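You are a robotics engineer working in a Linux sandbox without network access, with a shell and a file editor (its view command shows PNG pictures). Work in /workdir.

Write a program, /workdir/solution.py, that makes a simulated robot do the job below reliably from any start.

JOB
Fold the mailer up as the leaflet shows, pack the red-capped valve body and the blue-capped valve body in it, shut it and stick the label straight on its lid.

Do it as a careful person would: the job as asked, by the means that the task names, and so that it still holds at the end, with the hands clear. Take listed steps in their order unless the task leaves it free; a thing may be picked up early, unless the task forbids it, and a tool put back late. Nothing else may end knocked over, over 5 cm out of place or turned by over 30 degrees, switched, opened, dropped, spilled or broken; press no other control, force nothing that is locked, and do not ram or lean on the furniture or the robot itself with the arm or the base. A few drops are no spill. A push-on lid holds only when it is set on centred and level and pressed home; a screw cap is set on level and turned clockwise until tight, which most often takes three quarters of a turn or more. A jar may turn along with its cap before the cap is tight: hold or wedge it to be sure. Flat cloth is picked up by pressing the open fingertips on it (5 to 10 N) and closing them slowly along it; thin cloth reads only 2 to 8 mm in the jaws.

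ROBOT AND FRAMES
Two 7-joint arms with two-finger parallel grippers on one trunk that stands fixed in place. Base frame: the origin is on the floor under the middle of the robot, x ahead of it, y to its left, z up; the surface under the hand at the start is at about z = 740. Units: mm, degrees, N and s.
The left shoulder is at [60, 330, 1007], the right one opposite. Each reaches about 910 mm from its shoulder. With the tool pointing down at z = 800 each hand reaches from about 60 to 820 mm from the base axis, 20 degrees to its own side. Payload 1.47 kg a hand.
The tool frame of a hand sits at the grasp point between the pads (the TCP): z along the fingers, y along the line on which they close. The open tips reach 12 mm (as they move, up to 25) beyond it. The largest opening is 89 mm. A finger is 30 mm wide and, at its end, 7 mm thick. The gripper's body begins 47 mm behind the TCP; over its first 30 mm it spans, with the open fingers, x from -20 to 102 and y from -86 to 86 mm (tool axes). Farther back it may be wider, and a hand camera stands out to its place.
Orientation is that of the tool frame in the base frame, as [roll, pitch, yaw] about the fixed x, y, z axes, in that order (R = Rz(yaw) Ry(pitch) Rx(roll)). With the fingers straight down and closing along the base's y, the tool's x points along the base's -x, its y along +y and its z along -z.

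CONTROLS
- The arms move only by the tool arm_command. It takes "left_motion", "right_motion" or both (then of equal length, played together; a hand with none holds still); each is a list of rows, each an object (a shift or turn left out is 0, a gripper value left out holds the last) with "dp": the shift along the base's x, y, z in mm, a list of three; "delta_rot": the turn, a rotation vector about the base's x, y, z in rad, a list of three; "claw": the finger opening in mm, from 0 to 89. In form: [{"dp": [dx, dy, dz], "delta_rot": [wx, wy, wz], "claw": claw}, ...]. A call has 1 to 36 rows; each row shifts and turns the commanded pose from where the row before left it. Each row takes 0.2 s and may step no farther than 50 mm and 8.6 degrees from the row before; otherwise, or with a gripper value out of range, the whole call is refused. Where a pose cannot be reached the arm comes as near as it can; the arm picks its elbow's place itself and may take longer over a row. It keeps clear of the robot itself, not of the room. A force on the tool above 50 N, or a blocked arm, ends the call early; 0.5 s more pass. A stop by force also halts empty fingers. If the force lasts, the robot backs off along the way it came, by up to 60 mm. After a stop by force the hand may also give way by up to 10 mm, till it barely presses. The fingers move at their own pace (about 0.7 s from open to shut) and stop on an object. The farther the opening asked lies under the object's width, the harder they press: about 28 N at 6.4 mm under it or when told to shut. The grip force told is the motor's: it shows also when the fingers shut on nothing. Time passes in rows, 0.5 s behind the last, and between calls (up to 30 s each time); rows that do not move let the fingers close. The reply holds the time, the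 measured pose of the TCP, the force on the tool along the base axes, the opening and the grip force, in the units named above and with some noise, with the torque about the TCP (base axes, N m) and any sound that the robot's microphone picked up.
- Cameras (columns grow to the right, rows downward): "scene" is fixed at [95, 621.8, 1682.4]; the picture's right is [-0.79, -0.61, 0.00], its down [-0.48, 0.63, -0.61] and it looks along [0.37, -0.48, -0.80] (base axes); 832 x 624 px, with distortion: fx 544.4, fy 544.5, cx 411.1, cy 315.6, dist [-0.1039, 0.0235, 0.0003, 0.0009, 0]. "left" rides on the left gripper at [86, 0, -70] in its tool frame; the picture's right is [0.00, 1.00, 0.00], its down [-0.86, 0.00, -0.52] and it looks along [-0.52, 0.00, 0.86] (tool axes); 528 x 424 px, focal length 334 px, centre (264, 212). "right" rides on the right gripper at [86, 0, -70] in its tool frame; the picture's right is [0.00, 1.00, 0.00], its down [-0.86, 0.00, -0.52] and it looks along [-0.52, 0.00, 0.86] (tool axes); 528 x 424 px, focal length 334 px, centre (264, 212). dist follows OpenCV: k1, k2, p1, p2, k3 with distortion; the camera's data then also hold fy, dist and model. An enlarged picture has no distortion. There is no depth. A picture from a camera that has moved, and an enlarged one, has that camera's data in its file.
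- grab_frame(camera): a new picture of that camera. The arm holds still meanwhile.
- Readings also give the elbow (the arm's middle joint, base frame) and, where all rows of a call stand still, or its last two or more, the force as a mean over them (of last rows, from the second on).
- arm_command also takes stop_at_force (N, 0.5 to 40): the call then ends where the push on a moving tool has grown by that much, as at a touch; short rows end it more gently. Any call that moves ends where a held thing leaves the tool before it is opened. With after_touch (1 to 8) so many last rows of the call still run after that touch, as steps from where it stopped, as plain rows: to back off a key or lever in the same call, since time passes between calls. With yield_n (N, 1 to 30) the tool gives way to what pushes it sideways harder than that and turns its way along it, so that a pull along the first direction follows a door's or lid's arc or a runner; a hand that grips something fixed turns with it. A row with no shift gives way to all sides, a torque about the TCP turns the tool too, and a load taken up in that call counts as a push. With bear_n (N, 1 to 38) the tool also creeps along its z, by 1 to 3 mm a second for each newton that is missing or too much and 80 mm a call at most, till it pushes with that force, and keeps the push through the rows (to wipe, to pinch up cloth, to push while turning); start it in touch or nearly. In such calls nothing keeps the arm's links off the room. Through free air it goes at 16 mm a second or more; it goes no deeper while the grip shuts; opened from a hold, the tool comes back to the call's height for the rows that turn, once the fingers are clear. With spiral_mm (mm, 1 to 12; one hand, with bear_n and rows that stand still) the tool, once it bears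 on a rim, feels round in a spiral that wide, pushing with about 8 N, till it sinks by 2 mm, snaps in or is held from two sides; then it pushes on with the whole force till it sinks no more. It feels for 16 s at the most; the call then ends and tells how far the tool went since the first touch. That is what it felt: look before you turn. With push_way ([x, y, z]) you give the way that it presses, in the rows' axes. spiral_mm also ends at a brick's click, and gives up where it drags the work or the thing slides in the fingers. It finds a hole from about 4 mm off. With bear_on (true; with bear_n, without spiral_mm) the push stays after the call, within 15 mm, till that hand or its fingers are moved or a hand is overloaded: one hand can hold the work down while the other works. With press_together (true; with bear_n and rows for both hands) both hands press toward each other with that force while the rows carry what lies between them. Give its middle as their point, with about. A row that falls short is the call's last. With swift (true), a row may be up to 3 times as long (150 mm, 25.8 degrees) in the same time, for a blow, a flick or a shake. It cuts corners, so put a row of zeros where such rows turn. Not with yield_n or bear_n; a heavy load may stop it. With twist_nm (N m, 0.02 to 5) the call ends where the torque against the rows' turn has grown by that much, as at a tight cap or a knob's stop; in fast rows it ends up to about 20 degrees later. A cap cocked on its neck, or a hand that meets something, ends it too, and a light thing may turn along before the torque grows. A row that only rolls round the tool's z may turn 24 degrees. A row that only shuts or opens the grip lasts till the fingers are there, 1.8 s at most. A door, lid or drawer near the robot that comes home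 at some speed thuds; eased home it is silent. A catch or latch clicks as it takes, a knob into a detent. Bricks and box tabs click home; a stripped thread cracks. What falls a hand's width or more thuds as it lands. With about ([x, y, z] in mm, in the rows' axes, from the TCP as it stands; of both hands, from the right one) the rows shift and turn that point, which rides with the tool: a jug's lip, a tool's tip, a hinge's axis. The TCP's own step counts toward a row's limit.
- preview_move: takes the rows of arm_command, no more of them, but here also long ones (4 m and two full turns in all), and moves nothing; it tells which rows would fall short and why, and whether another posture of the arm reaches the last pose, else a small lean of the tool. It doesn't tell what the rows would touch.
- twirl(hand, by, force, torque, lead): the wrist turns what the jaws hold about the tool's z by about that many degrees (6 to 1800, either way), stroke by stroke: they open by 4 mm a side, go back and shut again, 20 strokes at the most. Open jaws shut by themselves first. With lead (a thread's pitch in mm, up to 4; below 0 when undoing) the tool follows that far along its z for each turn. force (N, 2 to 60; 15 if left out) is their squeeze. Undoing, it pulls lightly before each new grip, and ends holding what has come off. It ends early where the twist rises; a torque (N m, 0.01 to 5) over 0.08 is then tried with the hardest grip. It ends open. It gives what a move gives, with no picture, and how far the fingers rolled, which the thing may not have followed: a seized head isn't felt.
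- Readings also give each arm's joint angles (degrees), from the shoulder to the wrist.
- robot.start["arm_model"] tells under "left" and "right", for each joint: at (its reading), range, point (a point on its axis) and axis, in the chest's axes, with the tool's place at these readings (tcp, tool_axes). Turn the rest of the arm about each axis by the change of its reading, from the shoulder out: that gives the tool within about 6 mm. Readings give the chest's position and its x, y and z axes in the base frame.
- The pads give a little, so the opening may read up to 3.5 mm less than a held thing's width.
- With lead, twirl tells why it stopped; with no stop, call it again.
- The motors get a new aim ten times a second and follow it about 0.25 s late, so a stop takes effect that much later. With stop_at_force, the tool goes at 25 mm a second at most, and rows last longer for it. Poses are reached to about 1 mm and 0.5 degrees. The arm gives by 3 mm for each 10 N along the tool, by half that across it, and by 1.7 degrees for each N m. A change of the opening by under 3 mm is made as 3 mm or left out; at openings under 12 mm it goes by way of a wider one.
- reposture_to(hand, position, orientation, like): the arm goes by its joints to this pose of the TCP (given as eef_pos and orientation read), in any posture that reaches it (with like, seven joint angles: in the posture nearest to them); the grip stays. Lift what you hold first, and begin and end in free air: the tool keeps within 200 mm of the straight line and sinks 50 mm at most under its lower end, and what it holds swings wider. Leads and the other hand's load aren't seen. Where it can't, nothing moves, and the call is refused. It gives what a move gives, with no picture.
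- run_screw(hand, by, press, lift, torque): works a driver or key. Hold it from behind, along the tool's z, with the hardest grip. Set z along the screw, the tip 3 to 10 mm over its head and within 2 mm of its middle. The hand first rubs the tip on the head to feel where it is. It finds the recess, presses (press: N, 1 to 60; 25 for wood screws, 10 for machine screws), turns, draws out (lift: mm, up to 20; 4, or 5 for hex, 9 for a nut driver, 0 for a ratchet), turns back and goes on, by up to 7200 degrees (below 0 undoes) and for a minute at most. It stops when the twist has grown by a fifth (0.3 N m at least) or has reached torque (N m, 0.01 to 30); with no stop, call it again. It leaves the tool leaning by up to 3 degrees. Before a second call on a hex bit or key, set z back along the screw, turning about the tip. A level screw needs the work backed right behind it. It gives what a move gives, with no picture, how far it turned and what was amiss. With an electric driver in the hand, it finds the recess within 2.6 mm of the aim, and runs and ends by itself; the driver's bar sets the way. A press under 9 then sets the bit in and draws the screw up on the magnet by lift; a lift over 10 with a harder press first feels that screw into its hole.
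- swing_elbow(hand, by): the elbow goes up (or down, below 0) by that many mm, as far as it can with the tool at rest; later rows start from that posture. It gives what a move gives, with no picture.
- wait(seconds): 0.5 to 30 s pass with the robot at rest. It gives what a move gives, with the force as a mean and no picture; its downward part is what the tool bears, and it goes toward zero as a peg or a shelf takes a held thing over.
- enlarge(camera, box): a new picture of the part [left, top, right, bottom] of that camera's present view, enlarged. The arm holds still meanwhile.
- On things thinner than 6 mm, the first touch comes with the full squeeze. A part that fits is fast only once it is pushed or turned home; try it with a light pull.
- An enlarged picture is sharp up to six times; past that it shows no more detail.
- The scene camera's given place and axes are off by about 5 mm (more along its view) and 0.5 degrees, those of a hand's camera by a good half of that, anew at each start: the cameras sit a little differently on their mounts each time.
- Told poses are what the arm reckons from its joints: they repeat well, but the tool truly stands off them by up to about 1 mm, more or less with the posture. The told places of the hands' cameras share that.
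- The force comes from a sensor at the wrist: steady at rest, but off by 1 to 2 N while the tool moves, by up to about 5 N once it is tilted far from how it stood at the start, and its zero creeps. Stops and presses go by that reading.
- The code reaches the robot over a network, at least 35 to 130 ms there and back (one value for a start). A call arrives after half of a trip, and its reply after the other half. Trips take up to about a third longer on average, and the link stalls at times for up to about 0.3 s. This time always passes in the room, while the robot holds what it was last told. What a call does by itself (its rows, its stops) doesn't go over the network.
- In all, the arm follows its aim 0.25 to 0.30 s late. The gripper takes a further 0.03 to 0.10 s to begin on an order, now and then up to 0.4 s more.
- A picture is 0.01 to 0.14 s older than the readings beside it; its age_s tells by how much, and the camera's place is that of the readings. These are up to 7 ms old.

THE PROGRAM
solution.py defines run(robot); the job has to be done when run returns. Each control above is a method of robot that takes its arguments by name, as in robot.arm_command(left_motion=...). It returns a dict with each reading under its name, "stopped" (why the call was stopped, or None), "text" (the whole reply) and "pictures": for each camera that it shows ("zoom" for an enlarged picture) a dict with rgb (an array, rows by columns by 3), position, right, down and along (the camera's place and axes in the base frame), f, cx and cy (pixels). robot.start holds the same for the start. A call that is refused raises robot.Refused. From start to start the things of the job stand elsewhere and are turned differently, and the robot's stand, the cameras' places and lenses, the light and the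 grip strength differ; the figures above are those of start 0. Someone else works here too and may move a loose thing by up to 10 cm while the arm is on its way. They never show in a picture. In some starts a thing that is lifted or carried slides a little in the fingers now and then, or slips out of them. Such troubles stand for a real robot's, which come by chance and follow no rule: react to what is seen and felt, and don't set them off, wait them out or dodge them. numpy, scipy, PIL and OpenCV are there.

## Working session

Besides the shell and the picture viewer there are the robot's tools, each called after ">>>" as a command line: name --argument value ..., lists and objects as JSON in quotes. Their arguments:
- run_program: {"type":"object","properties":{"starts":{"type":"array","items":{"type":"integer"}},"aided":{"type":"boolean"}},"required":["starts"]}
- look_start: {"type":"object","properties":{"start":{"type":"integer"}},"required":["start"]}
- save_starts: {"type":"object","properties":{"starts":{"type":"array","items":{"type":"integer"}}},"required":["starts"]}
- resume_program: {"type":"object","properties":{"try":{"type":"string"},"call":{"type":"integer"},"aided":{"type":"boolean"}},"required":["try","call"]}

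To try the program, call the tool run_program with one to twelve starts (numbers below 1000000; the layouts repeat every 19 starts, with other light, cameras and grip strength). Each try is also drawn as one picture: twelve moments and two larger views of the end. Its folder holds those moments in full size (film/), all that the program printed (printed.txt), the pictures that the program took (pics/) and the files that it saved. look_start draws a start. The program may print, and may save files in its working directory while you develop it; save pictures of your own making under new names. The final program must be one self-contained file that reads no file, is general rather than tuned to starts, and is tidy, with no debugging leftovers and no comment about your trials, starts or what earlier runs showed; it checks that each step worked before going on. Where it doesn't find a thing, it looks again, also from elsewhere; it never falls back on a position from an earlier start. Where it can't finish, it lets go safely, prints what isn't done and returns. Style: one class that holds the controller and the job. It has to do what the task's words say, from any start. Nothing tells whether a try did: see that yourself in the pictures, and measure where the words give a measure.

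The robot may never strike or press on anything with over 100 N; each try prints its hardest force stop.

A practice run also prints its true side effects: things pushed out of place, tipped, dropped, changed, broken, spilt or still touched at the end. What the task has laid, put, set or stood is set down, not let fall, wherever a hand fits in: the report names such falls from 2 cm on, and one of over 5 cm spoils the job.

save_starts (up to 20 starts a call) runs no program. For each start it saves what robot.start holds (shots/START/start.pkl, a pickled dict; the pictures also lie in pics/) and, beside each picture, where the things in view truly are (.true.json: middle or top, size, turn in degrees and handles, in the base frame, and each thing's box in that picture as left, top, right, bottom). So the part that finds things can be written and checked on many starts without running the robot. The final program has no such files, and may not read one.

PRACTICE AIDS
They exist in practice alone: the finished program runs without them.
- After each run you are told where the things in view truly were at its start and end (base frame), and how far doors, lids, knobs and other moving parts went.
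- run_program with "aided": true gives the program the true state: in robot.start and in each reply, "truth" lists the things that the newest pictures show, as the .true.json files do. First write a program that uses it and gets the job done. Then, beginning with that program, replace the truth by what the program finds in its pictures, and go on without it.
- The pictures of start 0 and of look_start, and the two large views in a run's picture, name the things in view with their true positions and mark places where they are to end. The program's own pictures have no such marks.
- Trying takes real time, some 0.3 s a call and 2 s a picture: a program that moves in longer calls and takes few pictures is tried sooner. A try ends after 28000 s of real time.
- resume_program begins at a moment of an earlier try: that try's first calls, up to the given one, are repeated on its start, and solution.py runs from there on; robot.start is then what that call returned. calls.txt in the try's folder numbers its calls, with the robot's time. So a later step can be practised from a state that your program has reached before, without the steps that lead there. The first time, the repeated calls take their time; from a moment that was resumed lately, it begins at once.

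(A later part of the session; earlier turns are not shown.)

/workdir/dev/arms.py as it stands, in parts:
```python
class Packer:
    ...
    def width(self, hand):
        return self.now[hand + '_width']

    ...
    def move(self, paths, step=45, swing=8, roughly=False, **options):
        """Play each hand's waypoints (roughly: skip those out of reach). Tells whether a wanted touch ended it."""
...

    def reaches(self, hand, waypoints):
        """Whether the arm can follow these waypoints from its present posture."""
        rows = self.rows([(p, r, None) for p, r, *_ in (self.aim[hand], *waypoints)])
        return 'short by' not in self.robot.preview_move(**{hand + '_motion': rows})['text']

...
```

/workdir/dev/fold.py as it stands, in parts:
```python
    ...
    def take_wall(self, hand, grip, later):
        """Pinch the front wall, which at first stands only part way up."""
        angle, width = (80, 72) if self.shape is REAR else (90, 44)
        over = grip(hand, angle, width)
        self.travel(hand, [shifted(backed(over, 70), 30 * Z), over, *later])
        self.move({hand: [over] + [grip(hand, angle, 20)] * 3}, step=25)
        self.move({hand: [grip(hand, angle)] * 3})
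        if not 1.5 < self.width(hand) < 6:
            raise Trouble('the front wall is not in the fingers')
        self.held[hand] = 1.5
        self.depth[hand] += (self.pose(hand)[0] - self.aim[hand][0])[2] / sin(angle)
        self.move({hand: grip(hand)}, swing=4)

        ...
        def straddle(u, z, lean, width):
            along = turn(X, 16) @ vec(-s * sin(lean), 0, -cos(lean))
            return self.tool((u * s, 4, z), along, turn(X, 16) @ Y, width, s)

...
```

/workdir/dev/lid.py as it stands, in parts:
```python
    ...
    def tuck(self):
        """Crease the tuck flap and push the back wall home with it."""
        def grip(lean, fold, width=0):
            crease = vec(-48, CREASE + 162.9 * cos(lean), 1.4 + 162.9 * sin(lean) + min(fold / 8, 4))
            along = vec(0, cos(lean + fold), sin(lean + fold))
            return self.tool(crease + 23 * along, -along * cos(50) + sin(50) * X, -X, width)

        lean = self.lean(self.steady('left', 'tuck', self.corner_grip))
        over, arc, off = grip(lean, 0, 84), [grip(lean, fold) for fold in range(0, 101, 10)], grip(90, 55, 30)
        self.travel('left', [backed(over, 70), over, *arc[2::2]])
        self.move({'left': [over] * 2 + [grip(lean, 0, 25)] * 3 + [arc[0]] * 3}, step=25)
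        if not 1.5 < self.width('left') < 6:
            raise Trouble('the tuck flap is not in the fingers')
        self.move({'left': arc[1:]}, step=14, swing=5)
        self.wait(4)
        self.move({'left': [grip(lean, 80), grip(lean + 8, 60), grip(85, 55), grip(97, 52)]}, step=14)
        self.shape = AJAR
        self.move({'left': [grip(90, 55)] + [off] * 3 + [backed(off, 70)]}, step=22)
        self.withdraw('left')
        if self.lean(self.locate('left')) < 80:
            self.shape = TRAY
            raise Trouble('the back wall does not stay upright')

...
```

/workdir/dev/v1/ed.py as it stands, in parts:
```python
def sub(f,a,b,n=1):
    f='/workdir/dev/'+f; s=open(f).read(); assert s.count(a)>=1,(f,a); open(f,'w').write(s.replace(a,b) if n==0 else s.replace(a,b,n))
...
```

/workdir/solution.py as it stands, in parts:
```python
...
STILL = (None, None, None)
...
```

```bash
cd /workdir && cat dev/label.py
```

```text
    # ---------------------------------------------------------------- the label

    @staticmethod
    def label_grip(pose, z, slew, width=None):
        """The waypoint of the right hand on the corner of a label that lies at a pose and height."""
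        along = vec(-sin(slew) * cos(12), cos(slew) * cos(12), -sin(12))
        r = turn(Z, pose[2]) @ frame(along, np.cross(along, Z))
        return backed((posed(vec((*CORNER, z)), pose)[0], r, width), reach(0))

    def label_place(self):
        return vec(*self.place(LABEL_U, 0, 0)[:2], self.at['mailer'][2])

    def label_seen(self, view, z, droop=np.eye(3)):
        """The pose of the label over the lid, with its corner at a height and the rest turned down about that."""
        shape = [(LABEL[0] - (*CORNER, 75)) @ droop.T + (*CORNER, z)]
        pose = detect([view], 'paper', shape, 6, self.label_place() - 45, self.label_place() + 45, least=.3)
        if pose is None:
            self.slew = None
            raise Trouble('the label is not over the lid')
        return pose

    def laying_plan(self, slew):
        above, down = (self.label_grip(self.label_place(), z, slew) for z in (130, 96))
        return [above, backed(down, 48)]

    def peel(self):
        """Pinch the label's free corner and lift it off the feeder."""
        def plan(slew):
            grip = self.label_grip(self.at['label'], 75, slew, 26)
            return [backed(grip, 50), grip, *self.laying_plan(slew)]

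        self.find('right', 'label')
        self.locate('left')
        slew = max((54, 48, 60, 44, 41, 66, 72), key=lambda slew: min(5, self.posture('right', plan(slew))[0]))
        self.travel('right', plan(slew))
        self.move({'right': [self.label_grip(self.at['label'], 75, slew, w) for w in (26, 26, 0, 0, 0)]}, step=15)
        self.slew = slew
        self.move({'right': self.label_grip(self.at['label'], 90, slew)}, step=4)
        self.move({'right': self.label_grip(self.at['label'], 134, slew)}, step=12)

    def label(self):
        """Line the label up over the lid, lay it on and pin it while the fingers slip out from under it."""
        if self.slew is None:
            self.peel()
        slew, goal, plan = self.slew, self.label_place(), self.laying_plan(self.slew)
        if self.aim['right'][0][2] > TABLE + 250 or not self.reaches('right', plan):
            self.withdraw('left')
            self.travel('right', [shifted(plan[0], 30 * Z), *plan])
            self.locate('left')
        for _ in range(4):
            self.move({'right': self.label_grip(goal, 130, slew)}, step=20)
            view = self.view('left')
            self.matches(view)
            miss = self.label_place() - self.label_seen(view, 130, turn((cos(slew), sin(slew), 0), -22))
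            miss[2] *= abs(miss[2]) > 3  # A drooping label's yaw is seen less well than the grip keeps it.
            if np.abs(miss).max() < 3:
                break
            goal = goal + miss
        self.move({'right': self.label_grip(goal, 112, slew)}, step=6)
        self.move({'right': self.label_grip(goal, 92, slew)}, step=2, stop_at_force=3)
        height = 96 + self.aim['right'][0][2] - self.label_grip(goal, 92, slew)[0][2]
        pin = self.tool((LABEL_U + 76 - height, 6, 98), -Z, -X)
        self.travel('left', [shifted(pin, 80 * Z), pin])
        self.move({'left': pin})
        self.move({'left': [STILL] * 12}, bear_n=8, push_way=[0, 0, -1], bear_on=True)
        self.slew, off = None, self.label_grip(goal, height, slew, 12)
        self.move({'right': [off] * 3 + [backed(off, 48)]}, step=4)
        self.move({'right': self.lifted('right', 200)})
        self.withdraw('right')

    def rub(self):
        """Press the label on along its length and see that it lies straight within the lid."""
        for u in 6, 36, -32:
            top = self.tool((LABEL_U + u, 0, 86), -Z, -X)
            self.move({'left': [self.lifted('left', 125), shifted(top, 15 * Z), top]}, step=20)
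            self.move({'left': [STILL] * 7}, bear_n=8)
        pose = self.label_seen(self.locate('left'), 77)
        self.withdraw('left')
        u, v, _ = self.local(vec(*pose[:2], TABLE))
        askew = pose[2] - self.at['mailer'][2]
        if abs(askew) > 5 or abs(u) > 45 or abs(v - 2) > 9:
            raise Trouble(f'the label lies {askew:.0f} degrees askew and {math.hypot(u - LABEL_U, v):.0f} mm off')

    # ---------------------------------------------------------------- the job

    def clear(self):
        """Take both hands off the work, the one that holds it last. A peeled label stays in the fingers."""
        hands = sorted(HANDS, key=self.held.__contains__)
        self.held.clear()
        for hand in hands:
            try:
                if hand == 'right' and self.slew is not None:
                    self.withdraw(hand)
                else:
                    self.let_go(hand)
            except (Trouble, self.robot.Refused) as trouble:
                print(f'Trouble in clearing the {hand} hand: {trouble}.')

    def attempt(self, what, step, *args):
        """Do a step, starting it afresh after a trouble. Tells whether it got done."""
        for _ in range(3):
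            try:
                step(*args)
                return True
            except (Trouble, self.robot.Refused) as trouble:
                print(f'Trouble in {what}: {trouble}.')
                self.clear()
        return False

    def steps(self):
        return [('finding the things', self.survey),
                ('raising the front wall', self.front_wall),
                ('raising the back wall', self.back_wall),
                *((f'folding the {hand} ears', self.ears, hand) for hand in reversed(HANDS)),
                *((f'rolling the {hand} side over', self.side, hand) for hand in HANDS),
                *((f'packing the {name}', self.pack, name) for name in VALVES),
                ('creasing the tuck flap', self.tuck),
                *((f'folding the {hand} wing', self.wing, hand) for hand in HANDS),
                ('shutting the lid', self.shut),
                ('laying the label on', self.label),
                ('pressing the label on', self.rub)]

    def run(self):
        steps = self.steps()
        for k, step in enumerate(steps):
            if not self.attempt(*step):
                print('Not done:', ', '.join(what for what, *_ in steps[k:]) + '.')
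                return
        print('The mailer is folded, packed, shut and labelled.')
```

```bash
cd /workdir && cat dev/see.py
```

```text
    # ---------------------------------------------------------------- looking

    def view(self, hand):
        picture = self.robot.grab_frame(camera=hand)['pictures'][hand]
        rgb = picture['rgb']
        if hand not in self.bench:
            self.bench[hand] = bench_colour(rgb)
        return dict(tints(rgb, self.bench[hand]), rgb=rgb, error=self.mount[hand], f=picture['f'],
                    position=vec(*picture['position']), centre=vec(picture['cx'], picture['cy']),
                    axes=np.column_stack([picture[k] for k in ('right', 'down', 'along')]))

    def look(self, hand, target, distance, azimuth, lean):
        """A view of a point, with the camera on the hand's side given by azimuth (positive is outward)."""
        out = turn(Z, -SIDE[hand] * azimuth) @ X
        r = frame(out * sin(lean) - Z * cos(lean), out)
        self.travel(hand, [(target - r @ (EYE + distance * SIGHT), r, OPEN)])
        return self.view(hand)

    def spot(self, name, views, near=None):
        """Note where the views show a thing, anywhere or near a pose. Tells whether they do."""
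        tint, shape, step, low, high = THINGS[name]
        if near is not None:
            low, high = np.r_[near[:2] - 130, low[2]], np.r_[near[:2] + 130, high[2]]
        pose = detect(views, tint, shape, step, low, high)
        if pose is not None:
            self.at[name] = pose
        return pose is not None

    def find(self, hand, name, views=()):
        """Locate a thing in these views, or else from one place after another."""
        if views and self.spot(name, views):
            return
        spots = [self.at[name][:2]] if name in self.at else []
        spots += [(x, -SIDE[hand] * y) for x, y in ((520, 150), (380, 400), (640, 400), (380, 0), (640, 0))]
        for (x, y), azimuth in zip(spots, (-80, 0) * 3):
            if self.spot(name, [self.look(hand, vec(x, y, TABLE), 480, azimuth, 35)]):
                return
        raise Trouble(f'the {name} is not to be seen')

    def survey(self):
        """Find everything on the bench."""
        views = {h: [self.look(h, vec(480, -330 * SIDE[h], TABLE), 540, 90, 25)] for h in HANDS}
        self.edge = bench_edge(views['left'] + views['right'])
        self.find('right', 'mailer', views['left'] + views['right'])
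        for hand in HANDS:
            self.calibrate(hand)
            views[hand].append(self.look(hand, vec(620, -330 * SIDE[hand], TABLE), 560, -20, 45))
        self.find('right', 'label', views['right'])
        for name in VALVES:
            self.find('left', name, views['left'])
        self.spot('leaflet', views['left'])

    def calibrate(self, hand):
        """Learn how a camera sits on its mount from two opposite views of the flat mailer."""
        for _ in range(3):
            self.lay(self.at['mailer'])
            views = [self.look(hand, self.place(0, 50, 0), 400, *stance) for stance in ((90, 10), (-90, 35))]
            pose, share, error = fit(views, 'card', BLANK, self.at['mailer'], calibrate=True)
            if share > .65:
                self.mount[hand] += error
                self.lay(pose)
                return
            self.find(hand, 'mailer', views[1:])
        raise Trouble('the flat mailer is not seen clearly')

    def matches(self, *views):
        """Correct the mailer's pose by these views. Tells whether they show it about there."""
        pose, share, _ = fit(views, 'card', self.shape, self.at['mailer'])
        if share > .35:
            self.lay(pose)
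        return share > .35

    def locate(self, hand):
        """Look down on the mailer, note its pose and give the view."""
        span = vec(130, 130, 40)
        for stance in (420, -90, 35), (450, -20, 31), (540, -90, 35):
            view = self.look(hand, self.place(70 * SIDE[hand], 10, 0), *stance)
            if self.matches(view):
                return view
            pose = detect([view], 'card', self.shape, 10, self.at['mailer'] - span, self.at['mailer'] + span)
            if pose is not None:
                self.lay(pose)
                return view
        raise Trouble('the mailer does not look as it should')

    def lean(self, view):
        """How steeply the back wall and the lid stand."""
        return slant(view, self.at['mailer'], BACK_PANELS[:4], CREASE, range(0, 101, 2))

    def stands_out(self, hand, faces):
        """Whether card still shows at one of these faces, which are given for the right side."""
        s = SIDE[hand]
        view = self.look(hand, self.place(130 * s, 130, 0), 420, -90, 35)
        probes = [posed((face + face.mean(0)) / 2 * (s, 1, 1), self.at['mailer']) for face in faces]
        return any(np.nan_to_num(sample(view['card'], project(view, p))).mean() > .7 for p in probes)

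    # ---------------------------------------------------------------- making room

    def obstacles(self, valves=()):
        """Points round the label's feeder, the leaflet and these valves."""
        things = [('label', FEEDER), ('leaflet', LEAFLET)] + [(name, VALVE) for name in valves]
        return np.vstack([posed(outline(shape, 15)[0], self.at[name]) for name, shape in things if name in self.at])

    def route(self, stage, shape, start, valves=()):
        """Poses that take the mailer past the obstacles to a place with room for a stage, as near as may be."""
        taken, feet, regions = STAGES[stage]
        obstacles = self.obstacles(valves)
        poses = np.vstack([lattice(region, (12, 12, 3)) for region in regions])
        if any(all(a - 4 <= p <= b + 4 for p, (a, b) in zip(start, region)) for region in regions):
            poses = np.vstack([poses, start])
        borne = posed(feet, poses)[..., 0].min(1) - self.edge
        room = np.minimum(clearance(taken, poses, obstacles).min(1), 2 * borne + 25)
        far = np.abs(poses - start) @ (1, 1, 4)
        goal = poses[np.argmax(np.minimum(room, 40) + np.minimum(room, 20) - far / 25 - 15 * (far > 0))]
        detours = lattice([(-120, 120), (-120, 120), (-.5, .5)], (30, 30, .25))
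        detours *= vec(1, 1, goal[2] - start[2]) * (goal != start).any()
        vias = (start + goal) / 2 + detours
        ways = np.hstack([np.linspace(a, b, 9, axis=1)[:, 1:] for a, b in ((start, vias), (vias, goal))])
        room = clearance(shape, ways, obstacles).min(1).reshape(len(vias), -1)
        strain = np.maximum(0, 20 - room).sum(1) + np.maximum(0, self.edge + 5 - ways[..., 0]).sum(1)
        return ways[np.argmin(strain + np.abs(detours) @ (.1, .1, .2))]

    def make_room(self):
        """Move the valves out of the way of the folding."""
        def room(points):
            return np.min([clearance(shape, poses, points).min(0) for shape, poses in taken], 0)

        way = self.route('back wall', REAR, self.at['mailer'])
        onward = self.route('sides', STANDING, way[-1])
        taken = [(FRONT_ROOM, self.at['mailer']), (REAR, way), (FLAPS, onward),
                 (STAGES['back wall'][0], way[-1]), (STAGES['sides'][0], onward[-1])]
        spots = lattice([(max(self.edge + 70, 300), 720), (100, 540)], (10, 10))
        for _ in range(6):
            rooms = {name: room(self.at[name][None])[0] for name in VALVES}
            name, other = sorted(rooms, key=rooms.get)
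            if rooms[name] > 60:
                return
            self.park(name, spots, room(spots), self.at[other])
        raise Trouble('there is no room to fold the mailer')

    # ---------------------------------------------------------------- the valves

    def take_valve(self, name, azimuth):
        """Grip a valve by its top cap, with the camera at the azimuth that suits the valve's yaw."""
        def grip(height):
            x, y, yaw = self.at[name]
            return vec(x, y, TABLE + height + reach(30)), frame(-Z, turn(Z, azimuth(yaw)) @ X), 56

        for _ in range(4):
            self.travel('left', [grip(170), grip(33)])
            for height in 170, 85, 85, 85, 85:
                self.move({'left': grip(height)}, step=30)
                aimed = self.at[name]
                if not self.spot(name, [self.view('left')], aimed):
                    self.find('left', name)
                    break
                if height < 100 and np.linalg.norm((self.at[name] - aimed)[:2]) < 3:
                    self.move({'left': [grip(33)] * 2}, step=18)
                    self.move({'left': (None, None, 0)})
                    if 22 < self.width('left') < 35:
                        self.held['left'] = 15
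                        return
                    self.move({'left': [grip(33)] * 3 + [grip(170)]})
                    break
        raise Trouble(f'the {name} is not to be gripped')

    def set_down(self, name, way, put):
        """Carry the held valve along a way, lower it until it stands and see where it is."""
        try:
            self.move({'left': way + [shifted(put, 9 * Z)]}, step=25)
            self.move({'left': shifted(put, -4 * Z)}, step=2, stop_at_force=2)
        except Trouble as trouble:
            print(f'Trouble in carrying the {name}: {trouble}.')
        self.held.clear()
        self.at[name] = vec(*self.aim['left'][0][:2], self.at[name][2])
        self.move({'left': [(None, None, 44)] * 2 + [self.lifted('left', 190)]}, step=30)
        self.find('left', name, [self.view('left')])

    def park(self, name, spots, room, other):
        """Set a valve down at the nearest of these spots that has room."""
        start = self.at[name][:2]
        passing = np.linalg.norm(np.linspace(start, spots, 12)[2:] - other[:2], axis=2).min(0)
        apart = np.linalg.norm(spots[:, None] - self.obstacles()[:, :2], axis=2).min(1)
        room = np.min([room - 80, passing - 90, apart - 90], 0)
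        spot = spots[np.argmax(np.minimum(room, 0) * 10 - np.linalg.norm(spots - start, axis=1))]
        self.take_valve(name, lambda yaw: -100)
        p, r = self.aim['left']
        put = vec(*spot, p[2]), r, None
        self.set_down(name, [(p + 12 * Z, r, None), shifted(put, 12 * Z)], put)

    def pack(self, name):
        """Stand a valve lengthwise in its half of the tray."""
        def twist(yaw):
            return wrap(self.at['mailer'][2] - yaw, -20, 180)

        def slot(yaw):
            return (self.place(VALVES[name], 4, 0) + 11.5 * turn(Z, yaw)[:, 1])[:2]

        self.withdraw('right')
        self.release()
        self.locate('left')
        self.take_valve(name, lambda yaw: -105 - (twist(yaw) + 20) * 2 / 9)
        (p, r), yaw = self.aim['left'], self.at[name][2]
        put = vec(*slot(yaw + twist(yaw)), p[2] + 3), turn(Z, twist(yaw)) @ r, None
        way = [(p + 92 * Z, r, None), shifted(put, 89 * Z)]
        u, v, z = self.local(way[0][0])
        if v > 45:  # From behind the tray the way leads round the lid.
            way[1:1] = (self.place(min(u, -290), v, z), r, None), (self.place(-290, -10, z), put[1], None)
        self.set_down(name, way, put)
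        yaw = self.at[name][2]
        if np.linalg.norm(self.at[name][:2] - slot(yaw)) > 10 or abs(wrap(twist(yaw), 0, 180)) > 15:
            raise Trouble(f'the {name} is not in its place')
        self.loose.remove(name)
```

```bash
cd /workdir && W=150 dev/ps 22 2 3 076 | head -40
```

```text
142 #### 2 raising the back wall
146 fit card [359.8 76.3 -110.8] 0.79 true [359. 76. -111.]
146 route back wall [359.8 76.3 -110.8]
153 . take_wall l [-60.2 -55. 44.5] F [0 0 0] w 19.5
155 . take_wall l [-60.7 -49.5 49.1] F [1 3 8] w 9.6
155 RETRY the front wall is not in the fingers
155 382,69,741/-111/0 fw=64
166 fit card [382.1 69.8 -110.4] 0.78 true [382. 70. -111.]
166 route back wall [382.1 69.8 -110.4]
172 . take_wall l [-60.7 -54.2 44.9] F [1 0 0] w 20.1
173 . take_wall l [-61.3 -48. 51.8] F [1 4 10] w 4.3
174 . take_wall l [-60. -47.4 53.6] F [1 3 8] w 3.7
178 fit card [382.8 70.8 -109.9] 0.75 true [383. 71. -110.]
178 preview every row is in reach
184 . back_wall l [-59.4 -47.6 53.5] F [0 1 11] w 3.1 r [54.5 250.2 18.3] F [-1 1 1] w 0.0
186 . press l [-59.2 -48. 53.4] F [0 2 9] w 3.1 r [52.9 245.9 2.7] F [9 -5 29] w 0.0
192 . back_wall l [-59.6 135.7 116.6] F [1 4 12] w 3.7 r [51.5 246.6 2.6] F [7 -2 28] w 0.0
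198 . back_wall l [-60.3 48.7 140.2] F [0 0 4] w 3.1 r [51.3 246.6 2.6] F [6 -2 29] w 0.0
201 . back_wall r [187.7 243.4 137.8] F [-1 1 1] w 0.0
205 . back_wall l [-59.9 -45.5 53.2] F [1 0 4] w 3.1
209 fit card [383.7 70.6 -109.7] 0.48 true [385. 71. -110.]
209 lean 58
209 end 385,71,742/-110/0 bw=58 fw=89
210 #### 3 folding the right ears
213 route sides [430. 168.2 -96. ]
215 . slide l [-154. -48.4 53.3] F [2 0 5] w 3.1
218 fit card [429.8 168. -95.9] 0.48 true [431. 168. -96.]
226 . ears r [130.9 -0.8 16.6] F [1 1 2] w 39.7
230 . ears r [130.2 1.1 17.1] F [0 3 2] w 39.7
230 ! stopped in row 9 (right hand): the held thing left the tool; the commanded pose is now the measured one
234 . ears r [134.9 1.4 19. ] F [0 1 1] w 44.3
236 . ears r [79.2 0.7 22.3] F [-1 2 3] w 36.9
243 . ears r [189.9 0.5 129.8] F [-2 2 1] w 20.5
248 stands_out right False
248 end 432,169,742/-96/0 bw=58 fw=89 rbe=77 rfe=87
```

```bash
cd /workdir && for s in 16 21 24 29 34 37; do W=110 dev/ps $s 2 2 076 | grep take_wall | head -3; W=110 dev/ps $s 1 1 076 | grep " end"; done;  W=140 dev/ps 22 1 1 076 | tail -22
```

```text
155 . take_wall l [-59.9 -54.6 45.2] F [1 -1 0] w 20.4
156 . take_wall l [-61.8 -52.2 51.3] F [1 2 9] w 3.1
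158 . take_wall l [-59.7 -46.9 52.4] F [-1 1 6] w 3.1
141 end 519,95,742/173/0 fw=57
145 . take_wall l [-59.8 -53.6 44.7] F [0 0 0] w 20.5
146 . take_wall l [-60.5 -47.5 52.6] F [0 3 11] w 3.4
147 . take_wall l [-60.2 -47. 53.9] F [0 3 9] w 3.4
132 end 377,-112,742/-126/0 fw=54
193 . take_wall l [-60.3 -54.6 44.2] F [-1 0 0] w 20.3
195 . take_wall l [-57.4 -50.3 51.4] F [-1 3 10] w 3.2
196 . take_wall l [-60.8 -46.9 52.6] F [1 1 7] w 3.2
180 end 362,67,742/-89/0 fw=55
156 . take_wall l [-59.7 -54.3 44.1] F [0 0 2] w 20.0
158 . take_wall l [-61.1 -47.3 52.2] F [0 5 13] w 4.8
159 . take_wall l [-60.5 -47.3 54.2] F [0 3 10] w 3.6
143 end 396,180,742/-96/0 fw=54
201 . take_wall l [-60.1 -54.3 44.5] F [1 0 -1] w 20.3
202 . take_wall l [-59.7 -49.4 51.1] F [2 2 9] w 3.1
204 . take_wall l [-59.8 -47.2 52.4] F [3 1 7] w 3.1
188 end 425,-18,742/-107/0 fw=56
119 . take_wall l [-59.6 -53.7 45.3] F [-1 -1 0] w 20.0
120 . take_wall l [-57. -48.1 52.5] F [-1 4 14] w 4.0
122 . take_wall l [-60.8 -48.7 54. ] F [0 1 8] w 3.2
106 end 368,-31,742/-88/0 fw=55
76 . set_down l [-492.5 -3.6 42.3] F [1 0 -2] w 30.4
78 . set_down l [-492.5 -3.6 33.1] F [0 0 -2] w 30.4
81 . set_down l [-492.2 -4.1 165.5] F [0 0 0] w 43.7
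81 fit blue [521.1 541.2 -65.9] 0.73 true [520.5 541.7 -66. ]
84 lifting_style ('left', 32, 1, 17)
100 . front_wall l [31.2 -109.4 57.1] F [0 0 0] w 43.7 r [31. -2.4 74.1] F [0 0 0] w 88.7
101 fit card [356.6 75.5 -109.9] 0.8 true [357. 75. -110.]
103 . front_wall r [32. -1.8 14.5] F [0 0 0] w 88.7
105 . press r [34.2 -4.3 5.9] F [5 -1 33] w 89.3
106 . start_crease l [31.4 -109.7 7.1] F [0 0 -1] w 43.7 r [34.2 -4.3 5.9] F [5 -1 33] w 89.3
108 . start_crease l [32.5 -109.8 2.1] F [0 0 0] w 43.7 r [34.2 -4.3 5.9] F [5 -1 33] w 89.3
109 . start_crease l [31.1 -101.1 2.4] F [0 0 0] w 43.7 r [34.2 -4.3 5.9] F [5 -1 33] w 89.3
111 . start_crease l [31.5 -96.7 1.9] F [1 -10 7] w 46.5 r [34.2 -4.3 5.9] F [5 -1 33] w 89.3
113 . start_crease l [29.5 -93.8 13.4] F [0 -14 0] w 47.1 r [33.9 -2.8 5.9] F [5 2 31] w 89.6
115 . start_crease l [28.7 -89.8 26.3] F [-2 -16 0] w 48.0 r [34. -0.6 5.7] F [5 4 30] w 89.6
116 . start_crease l [29. -85. 40.5] F [-2 -19 4] w 48.4 r [34. 0.4 5.4] F [5 6 29] w 89.6
121 . front_wall l [33.8 -112.4 41.5] F [0 0 0] w 44.0 r [34. 0.6 5.4] F [5 6 30] w 89.6
122 . front_wall l [31.7 -92.2 21.7] F [0 -1 -1] w 44.3 r [34.1 0.5 5.4] F [5 6 29] w 89.6
125 . front_wall l [32.1 -28.3 66.8] F [0 -3 1] w 14.3 r [34. 0.5 5.4] F [5 5 30] w 89.6
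132 . front_wall l [31.9 -104.5 105.6] F [0 0 0] w 14.3 r [32.9 -2.1 5.5] F [5 3 31] w 90.5
140 fit card [359.5 76.3 -110.9] 0.78 true [359. 76. -111.]
140 end 359,76,742/-111/0 fw=54
```

```bash
cd /workdir/dev && cat > /tmp/e.py <<'E'
from ed import *
sub('arms.py', '''    def reaches(self, hand, waypoints):''', '''    def closes(self, hand, width):
        """Give the fingers time to bend the card between them. Tells whether they get under this opening."""
        for _ in range(4):
            if self.width(hand) >= width:
                self.move({hand: [STILL] * 4})
        return self.width(hand) < width

    def reaches(self, hand, waypoints):''')
sub('fold.py', "        if not 1.5 < self.width(hand) < 6:", "        if not self.closes(hand, 5) or self.width(hand) < 1.5:")
sub('lid.py', "        if not 1.5 < self.width('left') < 6:", "        if not self.closes('left', 6) or self.width('left') < 1.5:")
sub('fold.py', '''        for _ in range(4):
            self.move({hand: [straddle(121, z, 0, 34)''', '''        for _ in range(4):
            self.closes(hand, 10.5)
            self.move({hand: [straddle(121, z, 0, 34)''')
E
PYTHONPATH=. python3 /tmp/e.py; sed -i 's/self.closes(hand, 5) or/self.closes(hand, 6) or/' fold.py; grep -n "closes" *.py | head; cat e7.py; cd ..; dev/b e7.py; python3 -m py_compile solution.py
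```

```text
arms.py:98:    def closes(self, hand, width):
fold.py:31:        if not self.closes(hand, 6) or self.width(hand) < 1.5:
fold.py:258:            self.closes(hand, 10.5)
lid.py:15:        if not self.closes('left', 6) or self.width('left') < 1.5:


def run(robot):
    b = Dev(robot); b.go(0, 99)
```

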